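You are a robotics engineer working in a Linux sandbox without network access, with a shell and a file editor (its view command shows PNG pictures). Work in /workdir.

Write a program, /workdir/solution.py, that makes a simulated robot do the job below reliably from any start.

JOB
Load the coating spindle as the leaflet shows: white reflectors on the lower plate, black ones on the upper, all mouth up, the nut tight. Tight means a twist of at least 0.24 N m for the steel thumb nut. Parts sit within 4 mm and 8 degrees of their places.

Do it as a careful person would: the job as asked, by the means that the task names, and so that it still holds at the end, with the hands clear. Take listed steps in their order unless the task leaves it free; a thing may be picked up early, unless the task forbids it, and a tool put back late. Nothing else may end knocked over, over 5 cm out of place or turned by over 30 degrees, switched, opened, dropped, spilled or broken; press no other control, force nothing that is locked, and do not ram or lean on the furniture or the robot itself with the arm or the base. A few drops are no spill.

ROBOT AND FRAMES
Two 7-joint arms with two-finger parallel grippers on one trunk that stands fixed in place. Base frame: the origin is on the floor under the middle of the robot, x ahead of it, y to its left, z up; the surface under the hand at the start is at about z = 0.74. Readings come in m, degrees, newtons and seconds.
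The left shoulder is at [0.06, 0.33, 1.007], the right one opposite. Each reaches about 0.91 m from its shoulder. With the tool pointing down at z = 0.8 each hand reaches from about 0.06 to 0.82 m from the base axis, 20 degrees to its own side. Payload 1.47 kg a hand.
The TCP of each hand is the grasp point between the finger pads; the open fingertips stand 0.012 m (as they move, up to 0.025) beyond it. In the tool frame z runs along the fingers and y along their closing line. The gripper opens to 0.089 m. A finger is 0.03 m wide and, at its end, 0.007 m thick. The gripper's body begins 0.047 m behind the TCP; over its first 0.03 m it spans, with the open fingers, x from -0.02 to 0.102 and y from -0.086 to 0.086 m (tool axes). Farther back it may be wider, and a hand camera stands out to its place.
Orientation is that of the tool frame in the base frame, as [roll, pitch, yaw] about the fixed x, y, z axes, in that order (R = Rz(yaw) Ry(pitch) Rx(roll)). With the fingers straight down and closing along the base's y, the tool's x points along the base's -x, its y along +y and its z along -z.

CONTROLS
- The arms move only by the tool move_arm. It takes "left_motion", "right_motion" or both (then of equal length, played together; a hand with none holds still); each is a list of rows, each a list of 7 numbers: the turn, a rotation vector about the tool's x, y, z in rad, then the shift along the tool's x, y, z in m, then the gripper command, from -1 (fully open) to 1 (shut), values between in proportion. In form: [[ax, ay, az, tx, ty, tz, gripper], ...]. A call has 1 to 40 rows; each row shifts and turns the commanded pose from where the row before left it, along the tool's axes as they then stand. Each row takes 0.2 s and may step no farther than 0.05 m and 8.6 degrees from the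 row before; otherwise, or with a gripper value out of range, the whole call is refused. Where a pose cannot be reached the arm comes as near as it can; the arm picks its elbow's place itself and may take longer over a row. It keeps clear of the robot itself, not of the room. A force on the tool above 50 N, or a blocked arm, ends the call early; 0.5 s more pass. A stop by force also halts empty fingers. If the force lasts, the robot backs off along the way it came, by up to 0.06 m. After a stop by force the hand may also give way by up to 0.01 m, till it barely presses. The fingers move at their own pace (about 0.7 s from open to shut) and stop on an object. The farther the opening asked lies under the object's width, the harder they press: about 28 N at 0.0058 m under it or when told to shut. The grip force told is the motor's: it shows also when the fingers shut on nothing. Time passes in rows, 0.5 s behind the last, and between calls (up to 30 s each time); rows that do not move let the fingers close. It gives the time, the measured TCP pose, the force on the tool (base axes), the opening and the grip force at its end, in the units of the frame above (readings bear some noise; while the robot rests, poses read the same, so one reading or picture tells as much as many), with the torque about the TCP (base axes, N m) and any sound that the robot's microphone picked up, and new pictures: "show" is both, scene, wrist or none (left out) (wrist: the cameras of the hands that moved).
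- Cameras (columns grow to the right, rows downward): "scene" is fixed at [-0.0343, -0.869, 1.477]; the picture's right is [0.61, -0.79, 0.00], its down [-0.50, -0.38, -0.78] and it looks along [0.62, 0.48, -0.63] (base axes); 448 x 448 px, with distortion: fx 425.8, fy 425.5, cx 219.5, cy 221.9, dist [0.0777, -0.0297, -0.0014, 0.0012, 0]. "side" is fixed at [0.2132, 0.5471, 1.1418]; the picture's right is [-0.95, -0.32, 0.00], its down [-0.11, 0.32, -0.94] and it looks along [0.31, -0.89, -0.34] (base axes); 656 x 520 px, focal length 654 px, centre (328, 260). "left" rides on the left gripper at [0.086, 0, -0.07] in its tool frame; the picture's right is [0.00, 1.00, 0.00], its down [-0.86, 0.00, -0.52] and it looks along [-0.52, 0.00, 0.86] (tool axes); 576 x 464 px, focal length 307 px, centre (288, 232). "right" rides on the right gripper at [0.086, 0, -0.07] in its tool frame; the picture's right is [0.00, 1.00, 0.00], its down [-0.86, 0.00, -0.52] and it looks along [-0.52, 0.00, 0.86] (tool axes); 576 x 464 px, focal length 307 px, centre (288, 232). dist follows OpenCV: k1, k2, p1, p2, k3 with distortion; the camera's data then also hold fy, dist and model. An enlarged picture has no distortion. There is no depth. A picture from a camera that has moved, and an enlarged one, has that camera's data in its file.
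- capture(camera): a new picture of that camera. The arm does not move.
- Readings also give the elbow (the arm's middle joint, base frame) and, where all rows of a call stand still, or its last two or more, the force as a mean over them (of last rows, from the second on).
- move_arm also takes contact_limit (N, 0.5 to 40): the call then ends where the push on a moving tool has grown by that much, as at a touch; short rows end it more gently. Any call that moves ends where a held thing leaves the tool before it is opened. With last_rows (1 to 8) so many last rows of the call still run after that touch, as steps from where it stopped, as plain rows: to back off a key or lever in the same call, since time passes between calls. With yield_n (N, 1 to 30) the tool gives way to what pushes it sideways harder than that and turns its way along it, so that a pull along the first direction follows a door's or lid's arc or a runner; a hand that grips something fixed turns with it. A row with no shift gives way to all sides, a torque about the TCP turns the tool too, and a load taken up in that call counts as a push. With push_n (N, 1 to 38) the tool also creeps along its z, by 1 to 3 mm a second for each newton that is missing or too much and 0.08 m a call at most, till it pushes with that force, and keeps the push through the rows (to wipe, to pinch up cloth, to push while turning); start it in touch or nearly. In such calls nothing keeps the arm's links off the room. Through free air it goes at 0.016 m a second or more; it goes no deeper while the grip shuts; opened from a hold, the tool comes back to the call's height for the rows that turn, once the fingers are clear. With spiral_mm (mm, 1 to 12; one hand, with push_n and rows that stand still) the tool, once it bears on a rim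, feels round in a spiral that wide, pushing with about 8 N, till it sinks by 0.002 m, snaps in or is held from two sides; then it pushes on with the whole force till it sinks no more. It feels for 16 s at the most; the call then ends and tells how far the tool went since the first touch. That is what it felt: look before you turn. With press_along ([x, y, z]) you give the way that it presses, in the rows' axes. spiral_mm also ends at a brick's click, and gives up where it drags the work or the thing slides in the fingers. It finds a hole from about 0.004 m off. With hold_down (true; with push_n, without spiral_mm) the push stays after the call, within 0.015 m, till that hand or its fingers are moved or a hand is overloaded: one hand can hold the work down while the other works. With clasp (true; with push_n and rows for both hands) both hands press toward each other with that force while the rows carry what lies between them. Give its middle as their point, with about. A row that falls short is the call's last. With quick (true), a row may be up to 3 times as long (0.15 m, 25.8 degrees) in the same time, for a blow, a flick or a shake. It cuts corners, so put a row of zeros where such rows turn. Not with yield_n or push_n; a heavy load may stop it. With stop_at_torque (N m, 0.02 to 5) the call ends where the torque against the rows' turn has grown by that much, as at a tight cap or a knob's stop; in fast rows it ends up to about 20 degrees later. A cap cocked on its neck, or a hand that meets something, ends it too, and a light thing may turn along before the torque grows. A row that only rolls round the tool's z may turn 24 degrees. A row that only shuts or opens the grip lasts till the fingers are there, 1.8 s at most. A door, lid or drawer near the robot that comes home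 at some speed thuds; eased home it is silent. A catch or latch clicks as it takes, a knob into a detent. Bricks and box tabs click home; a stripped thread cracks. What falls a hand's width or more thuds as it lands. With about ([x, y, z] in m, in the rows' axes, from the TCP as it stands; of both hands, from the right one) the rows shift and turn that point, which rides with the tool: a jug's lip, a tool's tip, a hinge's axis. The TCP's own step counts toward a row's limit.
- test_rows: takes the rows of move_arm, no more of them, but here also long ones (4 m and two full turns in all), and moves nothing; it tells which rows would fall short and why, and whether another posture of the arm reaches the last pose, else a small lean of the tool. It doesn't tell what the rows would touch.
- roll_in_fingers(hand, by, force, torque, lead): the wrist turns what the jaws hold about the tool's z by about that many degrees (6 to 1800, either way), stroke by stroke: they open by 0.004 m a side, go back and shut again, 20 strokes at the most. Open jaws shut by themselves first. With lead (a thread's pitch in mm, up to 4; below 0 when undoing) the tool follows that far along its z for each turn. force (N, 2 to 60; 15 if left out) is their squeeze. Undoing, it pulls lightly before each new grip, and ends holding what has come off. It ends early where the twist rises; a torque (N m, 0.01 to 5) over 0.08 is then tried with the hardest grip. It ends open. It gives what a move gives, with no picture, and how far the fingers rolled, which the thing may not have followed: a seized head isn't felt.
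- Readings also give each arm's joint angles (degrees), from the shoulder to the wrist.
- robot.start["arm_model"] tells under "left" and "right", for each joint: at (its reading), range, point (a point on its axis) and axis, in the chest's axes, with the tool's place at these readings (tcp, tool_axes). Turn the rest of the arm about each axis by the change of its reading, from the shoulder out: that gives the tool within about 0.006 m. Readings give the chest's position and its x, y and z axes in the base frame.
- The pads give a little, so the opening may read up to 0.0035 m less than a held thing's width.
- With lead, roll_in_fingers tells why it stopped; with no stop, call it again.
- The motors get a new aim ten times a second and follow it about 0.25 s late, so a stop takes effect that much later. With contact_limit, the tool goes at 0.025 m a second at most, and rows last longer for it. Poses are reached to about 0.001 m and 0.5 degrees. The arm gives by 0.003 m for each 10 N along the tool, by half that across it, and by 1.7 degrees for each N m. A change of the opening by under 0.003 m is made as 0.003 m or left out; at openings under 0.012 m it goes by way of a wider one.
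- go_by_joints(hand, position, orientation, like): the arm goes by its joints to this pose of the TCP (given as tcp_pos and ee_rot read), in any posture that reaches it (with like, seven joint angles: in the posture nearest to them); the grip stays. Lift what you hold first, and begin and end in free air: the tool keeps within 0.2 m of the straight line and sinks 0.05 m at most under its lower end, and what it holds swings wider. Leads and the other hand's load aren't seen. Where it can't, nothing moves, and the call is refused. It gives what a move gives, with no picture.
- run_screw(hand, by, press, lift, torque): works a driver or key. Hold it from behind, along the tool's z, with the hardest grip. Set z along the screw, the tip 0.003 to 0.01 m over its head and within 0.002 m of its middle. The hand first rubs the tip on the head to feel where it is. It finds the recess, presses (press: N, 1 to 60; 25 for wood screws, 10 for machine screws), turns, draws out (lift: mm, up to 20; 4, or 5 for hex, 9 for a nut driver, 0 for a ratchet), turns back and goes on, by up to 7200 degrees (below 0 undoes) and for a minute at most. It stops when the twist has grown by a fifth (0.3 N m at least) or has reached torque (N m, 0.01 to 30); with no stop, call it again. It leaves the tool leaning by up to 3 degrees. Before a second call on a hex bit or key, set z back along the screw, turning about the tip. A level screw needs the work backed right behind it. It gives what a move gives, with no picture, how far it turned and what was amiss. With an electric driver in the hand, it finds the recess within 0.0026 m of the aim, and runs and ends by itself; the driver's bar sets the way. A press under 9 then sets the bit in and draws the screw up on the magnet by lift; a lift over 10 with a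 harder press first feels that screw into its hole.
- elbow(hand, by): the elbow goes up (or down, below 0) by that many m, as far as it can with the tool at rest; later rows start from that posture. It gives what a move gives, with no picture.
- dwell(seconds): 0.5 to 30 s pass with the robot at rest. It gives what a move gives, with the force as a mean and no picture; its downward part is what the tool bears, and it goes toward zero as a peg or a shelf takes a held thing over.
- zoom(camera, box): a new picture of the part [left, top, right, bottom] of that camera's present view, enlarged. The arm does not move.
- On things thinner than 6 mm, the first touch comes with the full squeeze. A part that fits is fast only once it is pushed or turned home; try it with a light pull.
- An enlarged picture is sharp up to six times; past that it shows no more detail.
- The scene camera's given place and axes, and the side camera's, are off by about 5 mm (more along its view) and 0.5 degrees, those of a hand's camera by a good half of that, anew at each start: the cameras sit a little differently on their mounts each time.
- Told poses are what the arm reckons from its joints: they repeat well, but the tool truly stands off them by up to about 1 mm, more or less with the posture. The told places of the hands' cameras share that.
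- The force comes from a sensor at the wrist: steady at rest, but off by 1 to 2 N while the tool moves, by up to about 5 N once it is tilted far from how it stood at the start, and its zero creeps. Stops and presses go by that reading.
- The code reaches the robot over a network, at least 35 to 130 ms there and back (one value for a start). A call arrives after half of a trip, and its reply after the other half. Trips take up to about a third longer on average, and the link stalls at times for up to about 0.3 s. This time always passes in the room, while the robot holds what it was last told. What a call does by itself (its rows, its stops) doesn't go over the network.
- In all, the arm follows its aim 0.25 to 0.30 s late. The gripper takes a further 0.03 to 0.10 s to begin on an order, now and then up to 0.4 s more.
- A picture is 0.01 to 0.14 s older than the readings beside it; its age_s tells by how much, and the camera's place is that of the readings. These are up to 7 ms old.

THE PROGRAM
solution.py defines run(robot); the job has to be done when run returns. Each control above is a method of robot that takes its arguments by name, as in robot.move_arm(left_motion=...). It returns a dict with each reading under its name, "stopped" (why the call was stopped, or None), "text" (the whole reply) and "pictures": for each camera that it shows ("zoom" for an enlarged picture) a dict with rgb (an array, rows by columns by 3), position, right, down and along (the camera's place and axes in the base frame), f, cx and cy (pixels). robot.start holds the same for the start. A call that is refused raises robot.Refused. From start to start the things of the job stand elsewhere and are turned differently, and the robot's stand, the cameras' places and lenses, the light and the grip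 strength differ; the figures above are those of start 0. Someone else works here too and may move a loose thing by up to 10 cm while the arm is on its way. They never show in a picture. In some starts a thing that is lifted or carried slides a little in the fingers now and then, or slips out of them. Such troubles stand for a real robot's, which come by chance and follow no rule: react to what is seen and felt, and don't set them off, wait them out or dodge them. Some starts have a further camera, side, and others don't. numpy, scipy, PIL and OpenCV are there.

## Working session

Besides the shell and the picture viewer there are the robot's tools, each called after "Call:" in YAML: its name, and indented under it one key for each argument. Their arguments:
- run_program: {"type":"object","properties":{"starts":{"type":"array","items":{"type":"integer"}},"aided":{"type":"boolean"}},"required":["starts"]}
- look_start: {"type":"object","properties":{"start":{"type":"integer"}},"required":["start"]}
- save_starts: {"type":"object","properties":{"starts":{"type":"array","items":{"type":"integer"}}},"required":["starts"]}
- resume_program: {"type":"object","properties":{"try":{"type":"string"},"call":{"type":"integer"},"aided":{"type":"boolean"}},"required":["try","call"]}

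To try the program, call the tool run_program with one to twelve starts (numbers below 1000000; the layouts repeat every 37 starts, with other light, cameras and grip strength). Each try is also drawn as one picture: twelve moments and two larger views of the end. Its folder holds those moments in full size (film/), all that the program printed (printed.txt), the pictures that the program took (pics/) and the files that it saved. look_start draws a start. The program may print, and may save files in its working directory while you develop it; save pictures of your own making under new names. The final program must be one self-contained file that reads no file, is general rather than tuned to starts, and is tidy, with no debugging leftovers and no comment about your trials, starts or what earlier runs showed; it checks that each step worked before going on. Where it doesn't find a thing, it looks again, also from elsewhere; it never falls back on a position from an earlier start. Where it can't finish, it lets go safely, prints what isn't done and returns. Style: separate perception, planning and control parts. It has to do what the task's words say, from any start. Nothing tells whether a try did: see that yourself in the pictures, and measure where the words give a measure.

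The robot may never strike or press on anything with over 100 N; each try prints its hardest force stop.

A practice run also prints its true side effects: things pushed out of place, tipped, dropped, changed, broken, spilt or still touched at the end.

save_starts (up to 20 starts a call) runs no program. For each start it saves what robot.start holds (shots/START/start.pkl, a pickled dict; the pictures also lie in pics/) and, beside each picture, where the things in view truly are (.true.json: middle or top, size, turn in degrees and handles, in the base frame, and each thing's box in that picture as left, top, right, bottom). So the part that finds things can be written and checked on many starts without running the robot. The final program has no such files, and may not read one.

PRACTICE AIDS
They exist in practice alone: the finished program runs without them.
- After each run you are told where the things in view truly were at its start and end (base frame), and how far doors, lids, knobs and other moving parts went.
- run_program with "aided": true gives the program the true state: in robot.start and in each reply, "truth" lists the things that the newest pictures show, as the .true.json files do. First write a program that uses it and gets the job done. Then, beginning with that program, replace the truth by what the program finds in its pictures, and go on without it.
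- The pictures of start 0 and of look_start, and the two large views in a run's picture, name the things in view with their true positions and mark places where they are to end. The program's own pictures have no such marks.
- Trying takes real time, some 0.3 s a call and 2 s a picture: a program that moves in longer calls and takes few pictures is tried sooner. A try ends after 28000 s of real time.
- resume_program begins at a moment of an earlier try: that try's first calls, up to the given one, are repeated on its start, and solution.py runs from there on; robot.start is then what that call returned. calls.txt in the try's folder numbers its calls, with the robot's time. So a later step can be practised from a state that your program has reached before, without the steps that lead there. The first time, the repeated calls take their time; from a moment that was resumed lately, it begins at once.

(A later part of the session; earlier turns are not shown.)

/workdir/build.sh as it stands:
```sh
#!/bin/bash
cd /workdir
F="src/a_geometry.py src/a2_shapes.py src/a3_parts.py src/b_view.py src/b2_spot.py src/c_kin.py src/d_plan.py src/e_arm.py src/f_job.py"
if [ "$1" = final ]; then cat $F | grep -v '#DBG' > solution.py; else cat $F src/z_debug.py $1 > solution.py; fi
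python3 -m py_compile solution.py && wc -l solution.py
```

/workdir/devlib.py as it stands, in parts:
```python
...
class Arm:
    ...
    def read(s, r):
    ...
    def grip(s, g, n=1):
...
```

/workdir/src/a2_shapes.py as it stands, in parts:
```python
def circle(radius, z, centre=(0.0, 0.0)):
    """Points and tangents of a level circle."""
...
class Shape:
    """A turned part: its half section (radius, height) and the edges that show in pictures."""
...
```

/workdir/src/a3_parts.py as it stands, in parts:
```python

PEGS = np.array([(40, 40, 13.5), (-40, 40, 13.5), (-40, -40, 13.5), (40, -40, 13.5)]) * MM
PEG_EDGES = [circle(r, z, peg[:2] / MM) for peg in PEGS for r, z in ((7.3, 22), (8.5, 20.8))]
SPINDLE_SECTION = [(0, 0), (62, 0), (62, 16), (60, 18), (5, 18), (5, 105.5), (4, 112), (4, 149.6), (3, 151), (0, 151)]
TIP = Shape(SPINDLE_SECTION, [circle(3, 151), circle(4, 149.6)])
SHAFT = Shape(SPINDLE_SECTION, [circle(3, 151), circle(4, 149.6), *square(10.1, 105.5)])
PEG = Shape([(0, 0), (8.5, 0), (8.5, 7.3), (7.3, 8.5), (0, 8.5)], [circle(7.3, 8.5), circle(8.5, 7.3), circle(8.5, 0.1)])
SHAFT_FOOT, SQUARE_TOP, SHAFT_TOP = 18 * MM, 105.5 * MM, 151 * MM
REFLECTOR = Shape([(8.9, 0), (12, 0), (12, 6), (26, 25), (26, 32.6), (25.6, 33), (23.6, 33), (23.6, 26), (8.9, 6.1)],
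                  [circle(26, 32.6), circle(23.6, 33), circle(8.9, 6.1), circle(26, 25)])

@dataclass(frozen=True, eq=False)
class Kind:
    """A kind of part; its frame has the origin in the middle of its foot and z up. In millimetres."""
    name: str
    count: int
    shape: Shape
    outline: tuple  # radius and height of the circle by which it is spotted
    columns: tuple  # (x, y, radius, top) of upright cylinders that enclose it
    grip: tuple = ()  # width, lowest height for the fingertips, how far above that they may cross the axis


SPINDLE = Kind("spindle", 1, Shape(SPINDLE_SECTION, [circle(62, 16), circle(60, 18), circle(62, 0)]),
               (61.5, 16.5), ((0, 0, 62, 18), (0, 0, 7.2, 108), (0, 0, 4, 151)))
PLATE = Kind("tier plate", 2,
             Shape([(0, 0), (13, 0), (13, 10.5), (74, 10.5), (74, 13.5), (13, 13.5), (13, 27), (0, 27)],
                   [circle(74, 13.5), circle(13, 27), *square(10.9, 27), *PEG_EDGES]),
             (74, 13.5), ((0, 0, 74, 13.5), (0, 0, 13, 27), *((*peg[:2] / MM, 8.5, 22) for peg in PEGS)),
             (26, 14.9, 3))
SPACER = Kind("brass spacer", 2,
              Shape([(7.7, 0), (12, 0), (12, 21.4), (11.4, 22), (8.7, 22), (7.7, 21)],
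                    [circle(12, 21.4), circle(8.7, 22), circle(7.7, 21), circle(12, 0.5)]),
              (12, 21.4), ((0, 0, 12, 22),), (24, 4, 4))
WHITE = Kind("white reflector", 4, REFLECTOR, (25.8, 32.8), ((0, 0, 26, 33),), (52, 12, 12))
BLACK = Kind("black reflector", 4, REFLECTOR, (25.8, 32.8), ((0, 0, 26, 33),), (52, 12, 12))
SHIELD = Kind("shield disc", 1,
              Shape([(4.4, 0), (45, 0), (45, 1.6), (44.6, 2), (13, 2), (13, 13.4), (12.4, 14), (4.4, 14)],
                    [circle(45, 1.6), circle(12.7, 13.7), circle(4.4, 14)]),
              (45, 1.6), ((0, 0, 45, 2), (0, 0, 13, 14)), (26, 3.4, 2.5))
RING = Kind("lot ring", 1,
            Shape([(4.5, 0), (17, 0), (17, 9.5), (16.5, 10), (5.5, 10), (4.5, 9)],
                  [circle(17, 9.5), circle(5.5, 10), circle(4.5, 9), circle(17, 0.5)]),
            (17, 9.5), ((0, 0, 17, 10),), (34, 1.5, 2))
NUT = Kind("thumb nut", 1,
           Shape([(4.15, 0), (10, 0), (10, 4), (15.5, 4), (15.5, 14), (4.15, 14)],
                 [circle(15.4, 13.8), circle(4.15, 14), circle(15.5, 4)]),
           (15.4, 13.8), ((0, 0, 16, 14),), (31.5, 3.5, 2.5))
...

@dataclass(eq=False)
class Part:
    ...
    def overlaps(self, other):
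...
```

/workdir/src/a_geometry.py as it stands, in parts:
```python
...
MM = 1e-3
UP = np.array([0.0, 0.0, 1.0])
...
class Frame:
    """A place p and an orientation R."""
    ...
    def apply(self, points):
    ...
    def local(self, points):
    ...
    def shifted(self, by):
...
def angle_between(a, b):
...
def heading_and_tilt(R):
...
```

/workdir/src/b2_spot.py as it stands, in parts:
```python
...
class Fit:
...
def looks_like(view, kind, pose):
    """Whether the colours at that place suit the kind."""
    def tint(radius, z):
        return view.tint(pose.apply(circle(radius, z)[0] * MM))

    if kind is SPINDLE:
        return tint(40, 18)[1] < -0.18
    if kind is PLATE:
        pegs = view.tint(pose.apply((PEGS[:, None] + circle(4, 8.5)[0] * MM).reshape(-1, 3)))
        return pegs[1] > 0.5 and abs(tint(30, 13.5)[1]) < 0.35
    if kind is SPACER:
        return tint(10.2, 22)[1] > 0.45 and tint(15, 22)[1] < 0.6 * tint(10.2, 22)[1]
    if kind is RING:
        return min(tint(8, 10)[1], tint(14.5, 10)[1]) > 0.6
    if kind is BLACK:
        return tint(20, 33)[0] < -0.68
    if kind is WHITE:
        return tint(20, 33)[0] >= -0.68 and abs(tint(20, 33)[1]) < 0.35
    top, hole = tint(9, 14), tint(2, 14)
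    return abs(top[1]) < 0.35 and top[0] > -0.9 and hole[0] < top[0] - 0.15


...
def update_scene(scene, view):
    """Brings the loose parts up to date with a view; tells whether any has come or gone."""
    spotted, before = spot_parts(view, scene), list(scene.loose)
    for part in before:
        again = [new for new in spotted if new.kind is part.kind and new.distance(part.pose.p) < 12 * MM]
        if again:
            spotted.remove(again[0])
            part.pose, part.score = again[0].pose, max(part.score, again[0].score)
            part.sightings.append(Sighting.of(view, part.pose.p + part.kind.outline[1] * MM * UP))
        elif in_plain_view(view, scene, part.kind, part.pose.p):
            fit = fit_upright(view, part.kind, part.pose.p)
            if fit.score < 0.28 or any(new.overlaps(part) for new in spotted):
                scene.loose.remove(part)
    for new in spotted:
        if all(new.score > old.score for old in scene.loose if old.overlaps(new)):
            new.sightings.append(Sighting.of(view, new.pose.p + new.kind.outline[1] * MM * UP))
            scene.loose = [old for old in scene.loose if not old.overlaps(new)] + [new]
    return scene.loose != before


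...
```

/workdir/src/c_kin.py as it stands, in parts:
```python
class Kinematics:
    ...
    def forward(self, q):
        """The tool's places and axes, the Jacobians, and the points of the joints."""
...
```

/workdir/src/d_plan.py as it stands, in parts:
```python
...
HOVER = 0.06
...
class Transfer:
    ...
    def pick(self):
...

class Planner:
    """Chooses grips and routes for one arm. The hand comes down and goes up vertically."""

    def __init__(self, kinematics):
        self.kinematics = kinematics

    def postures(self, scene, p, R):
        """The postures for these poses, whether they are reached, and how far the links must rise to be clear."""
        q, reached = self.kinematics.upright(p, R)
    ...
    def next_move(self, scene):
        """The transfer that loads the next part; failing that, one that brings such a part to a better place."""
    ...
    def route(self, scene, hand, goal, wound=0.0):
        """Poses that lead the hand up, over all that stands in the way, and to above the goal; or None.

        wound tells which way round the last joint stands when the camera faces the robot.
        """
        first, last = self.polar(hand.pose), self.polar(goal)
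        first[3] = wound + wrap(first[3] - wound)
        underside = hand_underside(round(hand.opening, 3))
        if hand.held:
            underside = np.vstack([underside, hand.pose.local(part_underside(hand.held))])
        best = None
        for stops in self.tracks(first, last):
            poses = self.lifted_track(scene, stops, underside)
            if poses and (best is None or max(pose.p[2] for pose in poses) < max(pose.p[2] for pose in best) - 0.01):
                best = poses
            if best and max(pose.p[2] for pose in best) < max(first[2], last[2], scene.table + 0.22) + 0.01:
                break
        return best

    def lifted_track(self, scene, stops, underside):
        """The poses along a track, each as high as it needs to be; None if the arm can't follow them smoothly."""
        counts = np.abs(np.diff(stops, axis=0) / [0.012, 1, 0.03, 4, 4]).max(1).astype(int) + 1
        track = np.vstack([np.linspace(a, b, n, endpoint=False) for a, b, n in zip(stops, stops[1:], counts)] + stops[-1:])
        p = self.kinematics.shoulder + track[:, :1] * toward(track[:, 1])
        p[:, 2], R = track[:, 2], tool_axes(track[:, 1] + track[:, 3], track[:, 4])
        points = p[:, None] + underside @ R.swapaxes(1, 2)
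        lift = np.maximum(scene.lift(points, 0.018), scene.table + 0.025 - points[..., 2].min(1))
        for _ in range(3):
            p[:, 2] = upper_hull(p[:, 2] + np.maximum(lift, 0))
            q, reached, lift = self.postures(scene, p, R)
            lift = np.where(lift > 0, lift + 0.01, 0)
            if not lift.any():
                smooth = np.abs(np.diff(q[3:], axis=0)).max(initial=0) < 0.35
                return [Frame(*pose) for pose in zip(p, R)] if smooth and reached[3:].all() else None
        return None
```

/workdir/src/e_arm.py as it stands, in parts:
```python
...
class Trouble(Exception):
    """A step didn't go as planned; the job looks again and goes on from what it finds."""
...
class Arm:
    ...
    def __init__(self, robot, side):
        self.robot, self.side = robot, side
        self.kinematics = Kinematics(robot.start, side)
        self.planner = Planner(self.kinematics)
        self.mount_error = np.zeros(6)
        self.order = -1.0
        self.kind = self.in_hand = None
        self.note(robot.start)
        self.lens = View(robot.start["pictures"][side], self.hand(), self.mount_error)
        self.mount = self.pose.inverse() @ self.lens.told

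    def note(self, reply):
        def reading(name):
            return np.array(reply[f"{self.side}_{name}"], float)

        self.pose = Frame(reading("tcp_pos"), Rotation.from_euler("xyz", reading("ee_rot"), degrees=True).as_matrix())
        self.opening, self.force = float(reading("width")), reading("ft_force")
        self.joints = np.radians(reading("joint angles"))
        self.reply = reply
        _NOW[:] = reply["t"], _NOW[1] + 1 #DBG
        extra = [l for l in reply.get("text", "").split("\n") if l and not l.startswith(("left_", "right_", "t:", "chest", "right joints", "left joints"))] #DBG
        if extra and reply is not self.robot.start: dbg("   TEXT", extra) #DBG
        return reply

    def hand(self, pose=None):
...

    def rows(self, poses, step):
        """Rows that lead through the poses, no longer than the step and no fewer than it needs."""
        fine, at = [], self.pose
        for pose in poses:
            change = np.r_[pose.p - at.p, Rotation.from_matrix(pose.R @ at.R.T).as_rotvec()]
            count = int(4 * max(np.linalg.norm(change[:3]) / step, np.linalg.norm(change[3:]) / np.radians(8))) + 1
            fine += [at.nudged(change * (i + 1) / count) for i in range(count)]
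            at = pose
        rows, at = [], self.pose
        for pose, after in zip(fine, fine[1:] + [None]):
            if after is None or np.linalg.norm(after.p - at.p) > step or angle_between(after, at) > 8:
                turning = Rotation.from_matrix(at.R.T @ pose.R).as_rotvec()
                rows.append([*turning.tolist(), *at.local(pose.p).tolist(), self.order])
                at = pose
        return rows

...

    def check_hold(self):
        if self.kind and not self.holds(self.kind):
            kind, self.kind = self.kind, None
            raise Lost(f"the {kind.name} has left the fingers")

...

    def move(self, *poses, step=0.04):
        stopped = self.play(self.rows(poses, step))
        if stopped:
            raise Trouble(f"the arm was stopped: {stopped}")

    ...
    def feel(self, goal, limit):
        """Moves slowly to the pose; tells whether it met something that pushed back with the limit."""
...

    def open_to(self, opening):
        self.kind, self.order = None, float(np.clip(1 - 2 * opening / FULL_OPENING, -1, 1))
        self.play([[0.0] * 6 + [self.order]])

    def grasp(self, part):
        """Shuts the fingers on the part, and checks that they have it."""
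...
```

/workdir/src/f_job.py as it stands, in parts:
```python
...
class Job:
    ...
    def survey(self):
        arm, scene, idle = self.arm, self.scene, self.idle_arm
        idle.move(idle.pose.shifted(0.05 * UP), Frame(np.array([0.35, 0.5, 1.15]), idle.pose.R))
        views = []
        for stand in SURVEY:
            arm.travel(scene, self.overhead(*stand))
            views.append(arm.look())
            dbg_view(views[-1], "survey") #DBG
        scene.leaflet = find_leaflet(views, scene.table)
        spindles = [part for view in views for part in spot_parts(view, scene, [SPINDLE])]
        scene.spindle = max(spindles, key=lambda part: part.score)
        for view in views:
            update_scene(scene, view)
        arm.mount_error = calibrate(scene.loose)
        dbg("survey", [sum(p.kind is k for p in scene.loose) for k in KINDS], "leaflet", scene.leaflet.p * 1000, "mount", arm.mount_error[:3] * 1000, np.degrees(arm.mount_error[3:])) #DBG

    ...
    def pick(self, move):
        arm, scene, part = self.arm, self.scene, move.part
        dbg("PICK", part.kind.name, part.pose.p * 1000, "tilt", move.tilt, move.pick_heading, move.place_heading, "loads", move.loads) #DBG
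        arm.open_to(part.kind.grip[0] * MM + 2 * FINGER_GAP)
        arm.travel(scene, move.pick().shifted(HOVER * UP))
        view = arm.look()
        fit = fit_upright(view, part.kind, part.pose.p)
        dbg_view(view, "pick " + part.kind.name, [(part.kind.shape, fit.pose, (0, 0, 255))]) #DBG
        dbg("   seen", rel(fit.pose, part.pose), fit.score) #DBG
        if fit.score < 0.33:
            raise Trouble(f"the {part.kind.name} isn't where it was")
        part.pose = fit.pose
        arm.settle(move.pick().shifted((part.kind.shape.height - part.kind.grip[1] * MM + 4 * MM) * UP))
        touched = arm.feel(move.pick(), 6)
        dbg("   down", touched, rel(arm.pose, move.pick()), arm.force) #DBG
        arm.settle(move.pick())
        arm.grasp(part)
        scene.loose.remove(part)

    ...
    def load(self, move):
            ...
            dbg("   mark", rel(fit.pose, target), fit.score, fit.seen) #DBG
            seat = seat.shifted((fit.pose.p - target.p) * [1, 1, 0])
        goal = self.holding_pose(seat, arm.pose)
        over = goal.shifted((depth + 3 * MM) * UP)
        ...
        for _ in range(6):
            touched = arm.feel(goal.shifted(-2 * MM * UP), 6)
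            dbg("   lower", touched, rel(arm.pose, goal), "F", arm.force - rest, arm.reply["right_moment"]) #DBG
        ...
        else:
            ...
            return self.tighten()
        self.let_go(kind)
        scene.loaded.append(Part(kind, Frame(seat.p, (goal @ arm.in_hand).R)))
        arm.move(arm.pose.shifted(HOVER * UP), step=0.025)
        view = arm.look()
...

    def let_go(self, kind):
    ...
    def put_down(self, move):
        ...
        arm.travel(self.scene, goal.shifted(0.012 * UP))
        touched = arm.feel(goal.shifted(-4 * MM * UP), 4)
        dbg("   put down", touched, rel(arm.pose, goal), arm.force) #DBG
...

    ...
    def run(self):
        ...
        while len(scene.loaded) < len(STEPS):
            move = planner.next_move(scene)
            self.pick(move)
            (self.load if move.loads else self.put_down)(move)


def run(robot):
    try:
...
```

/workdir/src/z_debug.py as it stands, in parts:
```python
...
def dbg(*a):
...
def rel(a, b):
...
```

View /workdir/m.png

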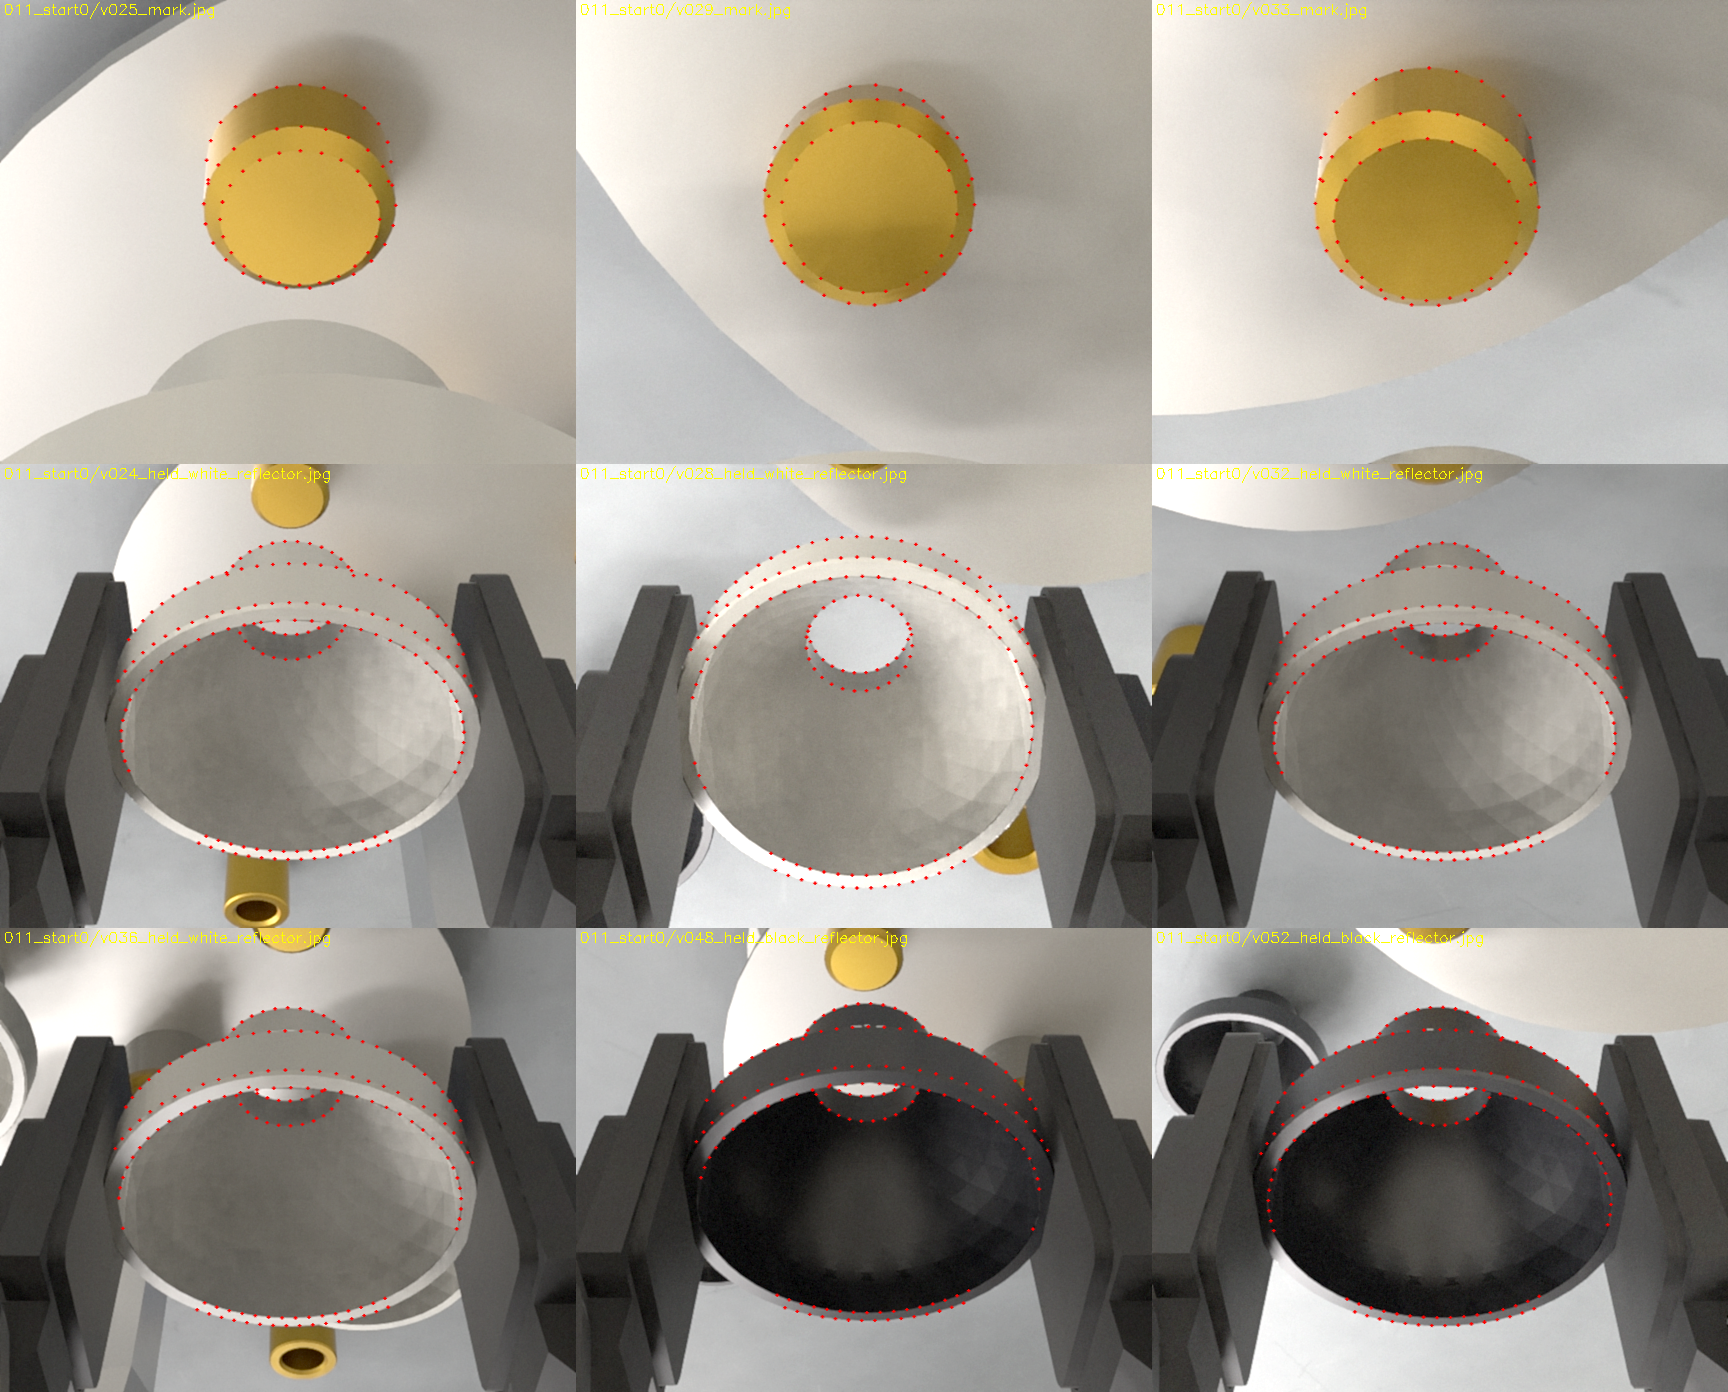

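```bash
cd /workdir && python3 - <<'E'
s=open('src/a3_parts.py').read()
def rep(a,b,n=1):
    global s
    assert s.count(a)>=1,a
    s=s.replace(a,b)
rep("PEGS = np.array([(40, 40, 13.5), (-40, 40, 13.5), (-40, -40, 13.5), (40, -40, 13.5)]) * MM","PEGS = np.array([(40, 40, 13), (40, -40, 13), (-40, 40, 13), (-40, -40, 13)]) * MM")
rep("((7.3, 22), (8.5, 20.8))","((7, 22), (8.5, 20.5))")
rep("(62, 16), (60, 18), (5, 18)","(62, 14), (60, 16), (5, 16)")
rep("PEG = Shape([(0, 0), (8.5, 0), (8.5, 7.3), (7.3, 8.5), (0, 8.5)], [circle(7.3, 8.5), circle(8.5, 7.3), circle(8.5, 0.1)])","PEG = Shape([(0, 0), (8.5, 0), (8.5, 7.5), (7, 9), (0, 9)], [circle(7, 9), circle(8.5, 7.5), circle(8.5, 0.1)])")
rep("SHAFT_FOOT, SQUARE_TOP, SHAFT_TOP = 18 * MM, 105.5 * MM, 151 * MM\n","")
old=s[s.index("REFLECTOR = Shape"):s.index("@dataclass(frozen=True, eq=False)")]
rep(old,'''REFLECTOR = Shape([(9.2, 0), (12, 0), (12, 6), (26.4, 25), (26.4, 32.7), (26, 33), (23.9, 33), (23, 26), (9.2, 6.4)],
                  [circle(26.4, 32.7), circle(23.9, 33), circle(26.4, 25), circle(9.2, 6.4), circle(9.2, 0.1),
                   circle(12, 0.1)])


''')
rep("[circle(62, 16), circle(60, 18), circle(62, 0)]","[circle(62, 14), circle(60, 16), circle(62, 0)]")
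rep("(61.5, 16.5), ((0, 0, 62, 18)","(61.5, 14.5), ((0, 0, 62, 16)")
rep("(13, 10.5), (74, 10.5), (74, 13.5), (13, 13.5)","(13, 10), (74, 10), (74, 13), (13, 13)")
rep("circle(74, 13.5)","circle(74, 13)"); rep("(74, 13.5), ((0, 0, 74, 13.5)","(74, 13), ((0, 0, 74, 13)")
rep("(26, 14.9, 3)","(26, 14.7, 3)")
rep("(25.8, 32.8), ((0, 0, 26, 33),)","(26.3, 32.8), ((0, 0, 26.5, 33),)")
old=s[s.index("STEPS = "):s.index("@dataclass(eq=False)")]
rep(old,'''STEPS = [(PLATE, 16, None), (SPACER, 43, None), *((WHITE, 29, peg) for peg in range(4)),
         (PLATE, 65, None), (SPACER, 92, None), *((BLACK, 78, peg) for peg in range(4)),
         (SHIELD, 114, None), (RING, 128, None), (NUT, 138, None)]


''')
open('src/a3_parts.py','w').write(s)

s=open('src/b2_spot.py').read()
rep("tint(40, 18)","tint(40, 16)"); rep("circle(4, 8.5)","circle(4, 9)"); rep("tint(30, 13.5)","tint(30, 13)")
rep("                scene.loose.remove(part)\n","                scene.loose.remove(part)\n                dbg('   GONE', part.kind.name, part.pose.p * 1000, fit.score) #DBG\n")
rep("            scene.loose = [old for old in scene.loose if not old.overlaps(new)] + [new]\n","            dbg('   NEW', new.kind.name, new.pose.p * 1000, new.score, [old.kind.name for old in scene.loose if old.overlaps(new)]) #DBG\n            scene.loose = [old for old in scene.loose if not old.overlaps(new)] + [new]\n")
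open('src/b2_spot.py','w').write(s)

s=open('src/d_plan.py').read()
rep('''class Planner:''','''@dataclass
class Route:
    """Tool poses close after one another, with the arm's postures."""
    p: np.ndarray
    R: np.ndarray
    q: np.ndarray

    @property
    def top(self):
        return self.p[:, 2].max()

    def pose(self, i):
        return Frame(self.p[i], self.R[i])


class Planner:''')
rep('''            poses = self.lifted_track(scene, stops, underside)
            if poses and (best is None or max(pose.p[2] for pose in poses) < max(pose.p[2] for pose in best) - 0.01):
                best = poses
            if best and max(pose.p[2] for pose in best) < max(first[2], last[2], scene.table + 0.22) + 0.01:
''','''            route = self.lifted_track(scene, stops, underside)
            if route and (best is None or route.top < best.top - 0.01):
                best = route
            if best and best.top < max(first[2], last[2], scene.table + 0.22) + 0.01:
''')
rep('''[Frame(*pose) for pose in zip(p, R)] if smooth''','''Route(p, R, q) if smooth''')
s+='''
    def leg_end(self, route, first, joints):
        """The farthest pose of the route that an even move of the joints reaches without straying from it."""
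        marks = np.array([(0, 0.07, 0.02), (0, -0.07, 0.02), (0.1, 0, -0.06)])
        track = route.p[first:, None] + marks @ route.R[first:].swapaxes(1, 2)
        track = np.linspace(track[:-1], track[1:], 4, axis=1).reshape(-1, 3, 3)
        for last in range(len(route.q) - 1, first + 1, -1):
            p, R, _, _ = self.kinematics.forward(np.linspace(joints, route.q[last], 10)[1:-1])
            off = (p[:, None] + marks @ R.swapaxes(1, 2))[:, None] - track
            off[..., 2] -= off[..., 2].mean(2, keepdims=True).clip(0, 0.03)
            if np.linalg.norm(off, axis=3).max(2).min(1).max() < 8 * MM:
                return last
        return first + 1
'''
open('src/d_plan.py','w').write(s)

s=open('src/e_arm.py').read()
rep('''        self.note(robot.start)
''','''        self.note(robot.start)
        self.aim = self.pose
''')
rep('''"chest", "right joints", "left joints"''','''"chest", "right joints", "left joints", "stops so far"''')
old=s[s.index("    def rows("):s.index("    def check_hold")]
rep(old,'''    def rows(self, goal, step):
        """Even rows that lead the commanded pose straight to the goal."""
        count = int(max(np.linalg.norm(goal.p - self.aim.p) / step, angle_between(goal, self.aim) / 8)) + 1
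        turning = Rotation.from_matrix(self.aim.R.T @ goal.R).as_rotvec() / count
        shift = self.aim.local(goal.p) / count
        return [[*turning.tolist(), *Rotation.from_rotvec(-i * turning).apply(shift).tolist(), self.order]
                for i in range(count)]

    def play(self, goal, step, **options):
        """Moves straight to the goal; tells why the move was stopped, if it was."""
        rows, start, stopped = self.rows(goal, step), self.aim, None
        while rows and not stopped:
            stopped = self.note(self.robot.move_arm(**{f"{self.side}_motion": rows[:40]}, **options))["stopped"]
            rows = rows[40:]
        self.aim = goal
        if stopped and "contact_limit" in options:
            way = goal.p - start.p
            self.aim = Frame(start.p + way * ((self.pose.p - start.p) @ way) / (way @ way + 1e-12), goal.R)
        elif stopped:
            self.aim = self.pose
        self.check_hold()
        return stopped

''')
old=s[s.index("    def move("):s.index("    def open_to")]
rep(old,'''    def move(self, goal, step=0.025):
        stopped = self.play(goal, step)
        if stopped or np.linalg.norm(self.pose.p - goal.p) > 4 * MM:
            dbg("   SHORT", rel(self.pose, goal), stopped) #DBG
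            self.aim = self.pose
            raise Trouble(f"the arm was stopped: {stopped}" if stopped else "the arm falls short of its aim")

    def settle(self, goal):
        """Moves to the pose and works off the play of the joints."""
        self.move(goal, step=0.02)
        for _ in range(4):
            miss = goal.p - self.pose.p
            dbg("   settle", rel(self.pose, goal)) #DBG
            if np.hypot(*miss[:2]) < 0.4 * MM:
                return
            self.move(self.aim.shifted(0.7 * miss * [1, 1, 0]))

    def lower(self, by, limit):
        """Goes down slowly; tells whether it met something that pushed back with the limit."""
        return bool(self.play(self.aim.shifted(-by * UP), 0.005, contact_limit=limit))

    def rise(self, by):
        self.move(self.aim.shifted(by * UP))

    def go_by_joints(self, pose, posture):
        angles = Rotation.from_matrix(pose.R).as_euler("xyz", degrees=True)
        try:
            reply = self.note(self.robot.go_by_joints(hand=self.side, position=pose.p.tolist(),
                                                      orientation=angles.tolist(), like=np.degrees(posture).tolist()))
        except self.robot.Refused as refusal:
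            raise Trouble(f"a move was refused: {refusal}") from None
        self.aim = self.pose if reply["stopped"] else pose
        self.check_hold()
        if reply["stopped"]:
            raise Trouble(f"the arm was stopped: {reply['stopped']}")

    def travel(self, scene, goal):
        """Goes up, over all that stands in the way, and down to the goal.

        The way is covered by joint moves: in long straight moves the elbow drifts toward the table.
        """
        wound = -self.kinematics.sense * np.degrees(self.joints[6])
        route = self.planner.route(scene, self.hand(), goal, wound)
        if route is None:
            raise Trouble("no free way was found")
        dbg("   travel", len(route.p), "top", route.top * 1000, "to", goal.p * 1000, np.array(heading_and_tilt(goal.R))) #DBG
        if route.p[0, 2] > self.pose.p[2] + 3 * MM:
            self.rise(route.p[0, 2] - self.pose.p[2])
        at = 0
        while at < len(route.p) - 1:
            at = self.planner.leg_end(route, at, self.joints)
            self.go_by_joints(route.pose(at), route.q[at])
            dbg("      leg", at, np.degrees(self.joints).round(), np.degrees(self.joints - route.q[at]).round()) #DBG
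        if route.p[-1, 2] > goal.p[2] + MM:
            self.move(goal)

''')
rep("self.play([[0.0] * 6 + [self.order]])","self.note(self.robot.move_arm(**{f\"{self.side}_motion\": [[0.0] * 6 + [self.order]]}))")
open('src/e_arm.py','w').write(s)

s=open('src/f_job.py').read()
rep("SHAFT_TOP","SHAFT.height")
rep("idle.move(idle.pose.shifted(0.05 * UP), Frame(np.array([0.35, 0.5, 1.15]), idle.pose.R))","idle.rise(0.05)\n        idle.move(Frame(np.array([0.35, 0.5, 1.15]), idle.pose.R), step=0.045)")
old=s[s.index("        arm.settle(move.pick().shifted("):s.index("        arm.grasp(part)")]
rep(old,'''        clear = part.kind.shape.height - part.kind.grip[1] * MM + 4 * MM
        (arm.settle if part.kind is NUT else arm.move)(move.pick().shifted(clear * UP))
        touched = arm.lower(clear, 6)
        dbg("   down", touched, rel(arm.pose, move.pick()), arm.force) #DBG
''')
rep("touched = arm.feel(goal.shifted(-2 * MM * UP), 6)","touched = arm.lower(arm.aim.p[2] - goal.p[2] + 2 * MM, 6)")
rep("arm.move(arm.pose.shifted(HOVER * UP), step=0.025)","arm.rise(HOVER)")
rep("touched = arm.feel(goal.shifted(-4 * MM * UP), 4)","touched = arm.lower(0.016, 4)")
rep("        self.let_go(kind)\n        scene.loaded.append(Part(kind, Frame(seat.p, (goal @ arm.in_hand).R)))","        scene.loaded.append(Part(kind, Frame(seat.p, (goal @ arm.in_hand).R)))\n        self.let_go(kind)")
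rep('''            move = planner.next_move(scene)
''','''            move = planner.next_move(scene)
            if move is None:
                dbg("NO MOVE", [(p.kind.name, p.pose.p) for p in scene.loose]) #DBG
                self.survey()
                continue
''')
open('src/f_job.py','w').write(s)
E
./build.sh
```

```text
1347 solution.py
```

Call:
run_program:
  starts: [0]

```text
start 0: the program ran to its end; ended at 406 s after 354 calls; force stops 0; side effects: cs nut is still touched; picture: runs/013_start0/film.png
truly, at the start (base frame, m): tier plate middle [0.728, -0.228, 0.753], turned -96.0 degrees; brass spacer middle [0.53, -0.454, 0.751], turned -132.0 degrees; white raw reflector middle [0.406, -0.455, 0.756], turned -72.0 degrees; white raw reflector middle [0.685, -0.071, 0.756], turned -52.0 degrees; white raw reflector middle [0.802, -0.47, 0.756], turned -178.0 degrees; white raw reflector middle [0.493, -0.115, 0.756], turned 1.0 degrees; tier plate middle [0.742, -0.607, 0.753], turned -82.0 degrees; brass spacer middle [0.516, -0.388, 0.751], turned 15.0 degrees; black raw reflector middle [0.643, -0.751, 0.756], turned -48.0 degrees; black raw reflector middle [0.46, -0.634, 0.756], turned 171.0 degrees; black raw reflector middle [0.532, -0.291, 0.756], turned -148.0 degrees; black raw reflector middle [0.59, -0.551, 0.756], turned 105.0 degrees; shield disc middle [0.61, 0.069, 0.747], turned -148.0 degrees; lot ring middle [0.384, -0.145, 0.745], turned 75.0 degrees; steel thumb nut middle [0.577, -0.116, 0.747], turned 24.0 degrees; coating spindle middle [0.66, -0.39, 0.815], turned -90.0 degrees
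truly, at the end (base frame, m): tier plate middle [0.66, -0.39, 0.769], turned 179.0 degrees; brass spacer middle [0.661, -0.389, 0.794], turned -44.0 degrees; white raw reflector middle [0.701, -0.351, 0.785], turned -41.0 degrees; white raw reflector middle [0.62, -0.428, 0.785], turned -65.0 degrees; white raw reflector middle [0.699, -0.43, 0.785], turned -73.0 degrees; white raw reflector middle [0.622, -0.35, 0.785], turned -43.0 degrees; tier plate middle [0.66, -0.39, 0.818], turned -90.0 degrees; brass spacer middle [0.661, -0.39, 0.843], turned 150.0 degrees; black raw reflector middle [0.621, -0.429, 0.834], turned 14.0 degrees; black raw reflector middle [0.621, -0.35, 0.834], turned -176.0 degrees; black raw reflector middle [0.701, -0.351, 0.834], turned -132.0 degrees; black raw reflector middle [0.7, -0.43, 0.834], turned 134.0 degrees; shield disc middle [0.661, -0.39, 0.861], turned -178.0 degrees; lot ring middle [0.661, -0.39, 0.873], turned 45.0 degrees; steel thumb nut middle [0.66, -0.39, 0.895], turned -16.0 degrees; coating spindle middle [0.66, -0.39, 0.815], turned -90.0 degrees
Not done: the nut isn't tight
```

```bash
cd /workdir; grep -v "view\|settle" runs/013_start0/log.txt | cut -c1-180 | sed -n '1,12p;28,100p'
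```

```text
   4.4 #4    travel 24 top 1080.90 to [ 495.05 -589.95  986.41] [230.  30.]
   6.1 #5       leg 1 [-11. -28.   1. 125.   0.  84. 168.] [-1.  0.  1.  0.  0.  0. -0.]
   7.6 #6       leg 17 [-13.   7.  -3. 102. -17.  86. 130.] [ 3.  0. -3. -0.  0. -0. -1.]
   8.6 #7       leg 23 [-14.  14.  -5.  99. -27.  80. 119.] [ 4.  0. -5. -0.  1. -0. -1.]
   8.6 #7    travel 26 top 986.60 to [ 684.49 -603.58  986.41] [-25.  30.]
  10.2 #8       leg 11 [-17.  12.  -2. 105. -33.  54.  83.] [ 2.  0. -2. -0.  1. -0. -0.]
  11.8 #9       leg 19 [-24.  15.   2. 104. -24.  36.  44.] [-2.  0.  2. -0. -1.  1.  0.]
  13.4 #10       leg 25 [-23.  21.  -0.  98.  -1.  31.   3.] [ 1.  0. -0. -0.  0.  0.  0.]
  13.4 #10    travel 25 top 986.41 to [ 700.88 -330.13  986.41] [-0. 30.]
  15.5 #11       leg 24 [ -0.  14.   0. 109.   0.  28.  -0.] [-0. -0.  0.  0.  0. -0. -0.]
  15.5 #11    travel 26 top 986.41 to [664.6  -56.65 986.41] [25. 30.]
  17.0 #12       leg 25 [ 25.  18.  -1. 103.   2.  29.  -2.] [ 1. -0. -1.  0.  1. -0. -1.]
  24.1 #16    NEW white reflector [ 491.04 -116.18  740.  ] 0.49 []
  24.1 #16    NEW lot ring [ 386.53 -144.81  740.  ] 0.68 []
  24.1 #16    NEW black reflector [ 536.08 -291.78  740.  ] 0.60 []
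  24.1 #16    NEW brass spacer [ 519.08 -389.82  740.  ] 0.56 []
  24.1 #16    NEW brass spacer [ 532.61 -456.27  740.  ] 0.53 []
  24.1 #16    NEW white reflector [ 407.42 -457.52  740.  ] 0.51 []
  24.1 #16 survey [0, 2, 2, 4, 4, 1, 1, 1] leaflet [ 846. -396.  740.] mount [-3.42 -3.29  1.67] [-0.23  0.06 -0.33]
  24.1 #16    travel 16 top 986.00 to [ 665.87 -412.45  936.  ] [94.09 -0.  ]
  38.4 #17       leg 12 [ -12.   23.    3.   91.    5.   68. -103.] [-2.  0.  3. -0. -1.  0.  1.]
  40.2 #18       leg 15 [  -9.   29.    2.   82.   -1.   69. -101.] [-1. -0.  2. -0. -1.  0.  0.]
  40.2 #18 shaft [-5.22  4.42 -0.71  0.   -0.   -3.57] 0.64 yaw 0.08
  40.2 #18    mount [-2.98 -3.06  1.96] [-0.2   0.03 -0.33] spindle [ 659.78 -387.99  740.  ]
  40.2 #18    travel 25 top 936.90 to [ 639.83 -389.41  936.  ] [4.09 0.  ]
  44.7 #19       leg 24 [ -5.  23.  -1.  92.   0.  65. -10.] [ 1. -0. -1.  0.  0. -0. -0.]
  44.7 #19 shaft [ 1.3   0.29 -1.05  0.    0.   -3.15] 0.61 yaw 0.50
  44.7 #19    mount [-1.5  -1.54  1.76] [ 0.08 -0.17 -0.33] spindle [ 660.93 -388.78  740.  ]
  44.7 #19    travel 25 top 936.70 to [ 659.5  -368.84  936.  ] [-85.91   0.  ]
  49.3 #20       leg 24 [-3. 27. -1. 86.  1. 67. 82.] [ 1. -0. -1.  0.  1. -0. -1.]
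  49.3 #20 shaft [ 0.03  0.33 -0.16 -0.   -0.   -3.59] 0.63 yaw 0.06
  49.3 #20    mount [-1.46 -1.41  1.59] [ 0.11 -0.18 -0.33] spindle [ 660.95 -388.78  740.  ]
  49.3 #20    travel 17 top 936.40 to [ 642.96 -380.05  936.  ] [-25.91  35.  ]
  52.4 #21       leg 8 [  2.  18.  -2. 103. -18.  51.  66.] [ 2. -0. -2.  0.  1. -0. -0.]
  54.4 #22       leg 13 [  2.  11.  -3. 117. -31.  32.  60.] [ 3.  0. -3.  0.  1. -0. -0.]
  55.5 #23       leg 16 [  1.   8.  -5. 124. -40.  18.  57.] [ 5.  0. -5.  0.  1. -0. -1.]
  55.5 #23 shaft [-0.41  0.08  0.13  0.   -0.   -3.57] 0.52 yaw 0.08
  55.5 #23    mount [-1.51 -1.66  1.75] [ 0.08 -0.17 -0.32] spindle [ 660.9  -388.75  740.  ]
  55.5 #23 PICK tier plate [ 729.03 -226.5   740.  ] tilt 35.00 45.00 -38.93 loads True
  59.6 #24    travel 16 top 937.35 to [ 724.61 -230.92  843.66] [45. 35.]
  61.2 #25       leg 4 [ -4.  11.   2. 123. -16.  11.  19.] [-2.  0.  2. -0. -0.  0. -0.]
  63.5 #26       leg 10 [  4.  23.   1. 113.  42.  13. -55.] [-1.  0.  1.  0. -1. -0.  1.]
  64.8 #27       leg 15 [  6.  34.  -1. 100.  52.  28. -83.] [ 1.  0. -1. -0.  0.  1. -0.]
  64.8 #27    seen [-0.4  -0.01 -0.    0.    0.   -0.34] 0.61
  67.5 #29    down False [ 0.79 -0.07  0.34 -0.07  0.07  0.1 ] [ 0.  -0.1  0.2]
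  69.1 #30    grasp tier plate w 25.50 27.30 [ 0.4 -0.1  0.3]
  69.1 #30    stand None
  69.1 #30    travel 19 top 955.10 to [ 656.14 -385.63  955.1 ] [-38.49  34.9 ]
  71.8 #32       leg 6 [  4.  21.   0. 113.  32.  13. -42.] [-0.  0.  0.  0. -0. -0.  0.]
  73.6 #33       leg 10 [  1.  14.  -0. 118.  -4.  14.   6.] [ 0.  0. -0. -0.  1.  0. -1.]
  75.4 #34       leg 16 [  0.  11.  -2. 117. -39.  25.  59.] [ 2.  0. -2. -0. -0.  0.  0.]
  76.4 #35       leg 18 [  2.  10.  -3. 117. -41.  31.  69.] [ 3.  0. -3. -0.  1. -0. -1.]
  76.4 #35    held [-0.81  0.55  0.82  0.02  0.64 -0.32] world [-0.5  -0.31 -1.14 -0.53 -0.39  0.28] 0.52 288
  85.1 #38    TEXT ["stopped in row 29 (right hand): the force on the tool changed by as much as was asked; the commanded pose now lies on the row's line, as far along as the tool 
  85.1 #38    lower True [ 0.34 -0.19 -1.1  -0.03  0.1   0.13] F [-1.1 -0.3  1.5] [0.09, -0.03, 0.01]
  87.3 #40    seated [ 0.83  0.01  0.   -0.   -0.   89.9 ] 0.56
  87.3 #40 PICK brass spacer [ 530.81 -452.75  740.  ] tilt 35.00 -60.00 30.00 loads True
  88.5 #41    travel 11 top 937.69 to [ 526.95 -446.07  833.01] [-60.  35.]
  90.9 #43       leg 3 [  0.   7.  -4. 123. -46.  31.  78.] [ 3.  0. -4.  0.  1. -0. -1.]
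  92.3 #44       leg 10 [ -7.   8.  -2. 138. -69.  29. 113.] [ 2.  0. -2.  0. -0. -0.  0.]
  92.3 #44    seen [-0.18 -0.63 -0.    0.    0.    0.71] 0.57
  95.0 #46    down False [ 0.43  0.1  -0.11 -0.05 -0.12 -0.14] [-0.1 -0.4  0.1]
  96.7 #47    grasp brass spacer w 23.20 27.20 [ 0.  -0.4  0.2]
  96.7 #47    stand [-17.32 -10.    15.  ]
  96.7 #47    travel 27 top 941.92 to [ 636.71 -402.09  938.9 ] [30.  35.1]
  99.4 #49       leg 7 [-13.  12.   0. 127. -59.  18.  81.] [-0.  0.  0. -0.  1.  0. -1.]
 101.1 #50       leg 13 [-13.  19.   1. 117. -29.  10.  36.] [-1.  0.  1. -0.  0.  0. -0.]
 102.6 #51       leg 16 [-10.  20.  -0. 114.  -2.  10.   3.] [ 0.  0. -0. -0. -0. -0.  1.]
 104.4 #52       leg 21 [ -9.  13.   0. 118.  35.  18. -49.] [-0. -0.  0.  0. -1. -0.  1.]
 105.7 #53       leg 26 [-17.   9.   5. 120.  45.  32. -76.] [-5.  0.  5. -0. -1. -1.  1.]
 106.5 #54    held [ 0.14 -0.96  0.43  0.1  -0.01  0.07] world [-0.16  1.02 -0.27  0.1   0.07 -0.  ] 0.75 85
 106.5 #54    mark [-0.2  -0.36  0.    0.   -0.   -0.  ] 0.61 48
 114.3 #58    lower False [ 0.15  0.19 -0.27  0.03  0.03 -0.06] F [0.  0.  2.3] [0.05, 0.09, 0.01]
 116.5 #60    seated [  0.16  -0.04  -0.    -0.     0.   -87.97] 0.45
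 116.5 #60 PICK white reflector [ 406.5  -455.12  740.  ] tilt 0.00 -15.00 15.00 loads True
 118.4 #61    travel 21 top 888.48 to [ 406.5  -455.12  834.27] [-15.  -0.]
 121.2 #63       leg 14 [-12.  -1.  -5. 143.   5.  28. -19.] [ 5. -0. -5.  0. -0. -0.  0.]
 122.3 #64       leg 20 [-14.  -6.  -6. 148.  -1.  38.  -4.] [ 5.  0. -6. -0. -1.  0.  1.]
 122.3 #64    seen [ 0.15  0.26  0.    0.   -0.   -1.12] 0.58
 125.2 #66    down False [ 0.55  0.06 -0.77  0.15  0.17 -0.2 ] [ 0.  -0.2  0.1]
 126.8 #67    grasp white reflector w 51.50 27.20 [ 0.  -0.4  0.4]
 126.8 #67    stand [-9.66 -2.59 30.  ]
 126.8 #67    travel 23 top 943.45 to [ 692.82 -351.31  842.4 ] [15.  -0.1]
 129.4 #69       leg 12 [ -9.  12.  -1. 113.   0.  56. -12.] [ 1. -0. -1.  0.  1. -0. -0.]
 130.7 #70       leg 17 [ -7.  21.   1.  93.  -0.  66. -14.] [-1.  0.  1. -0. -0.  0.  1.]
```

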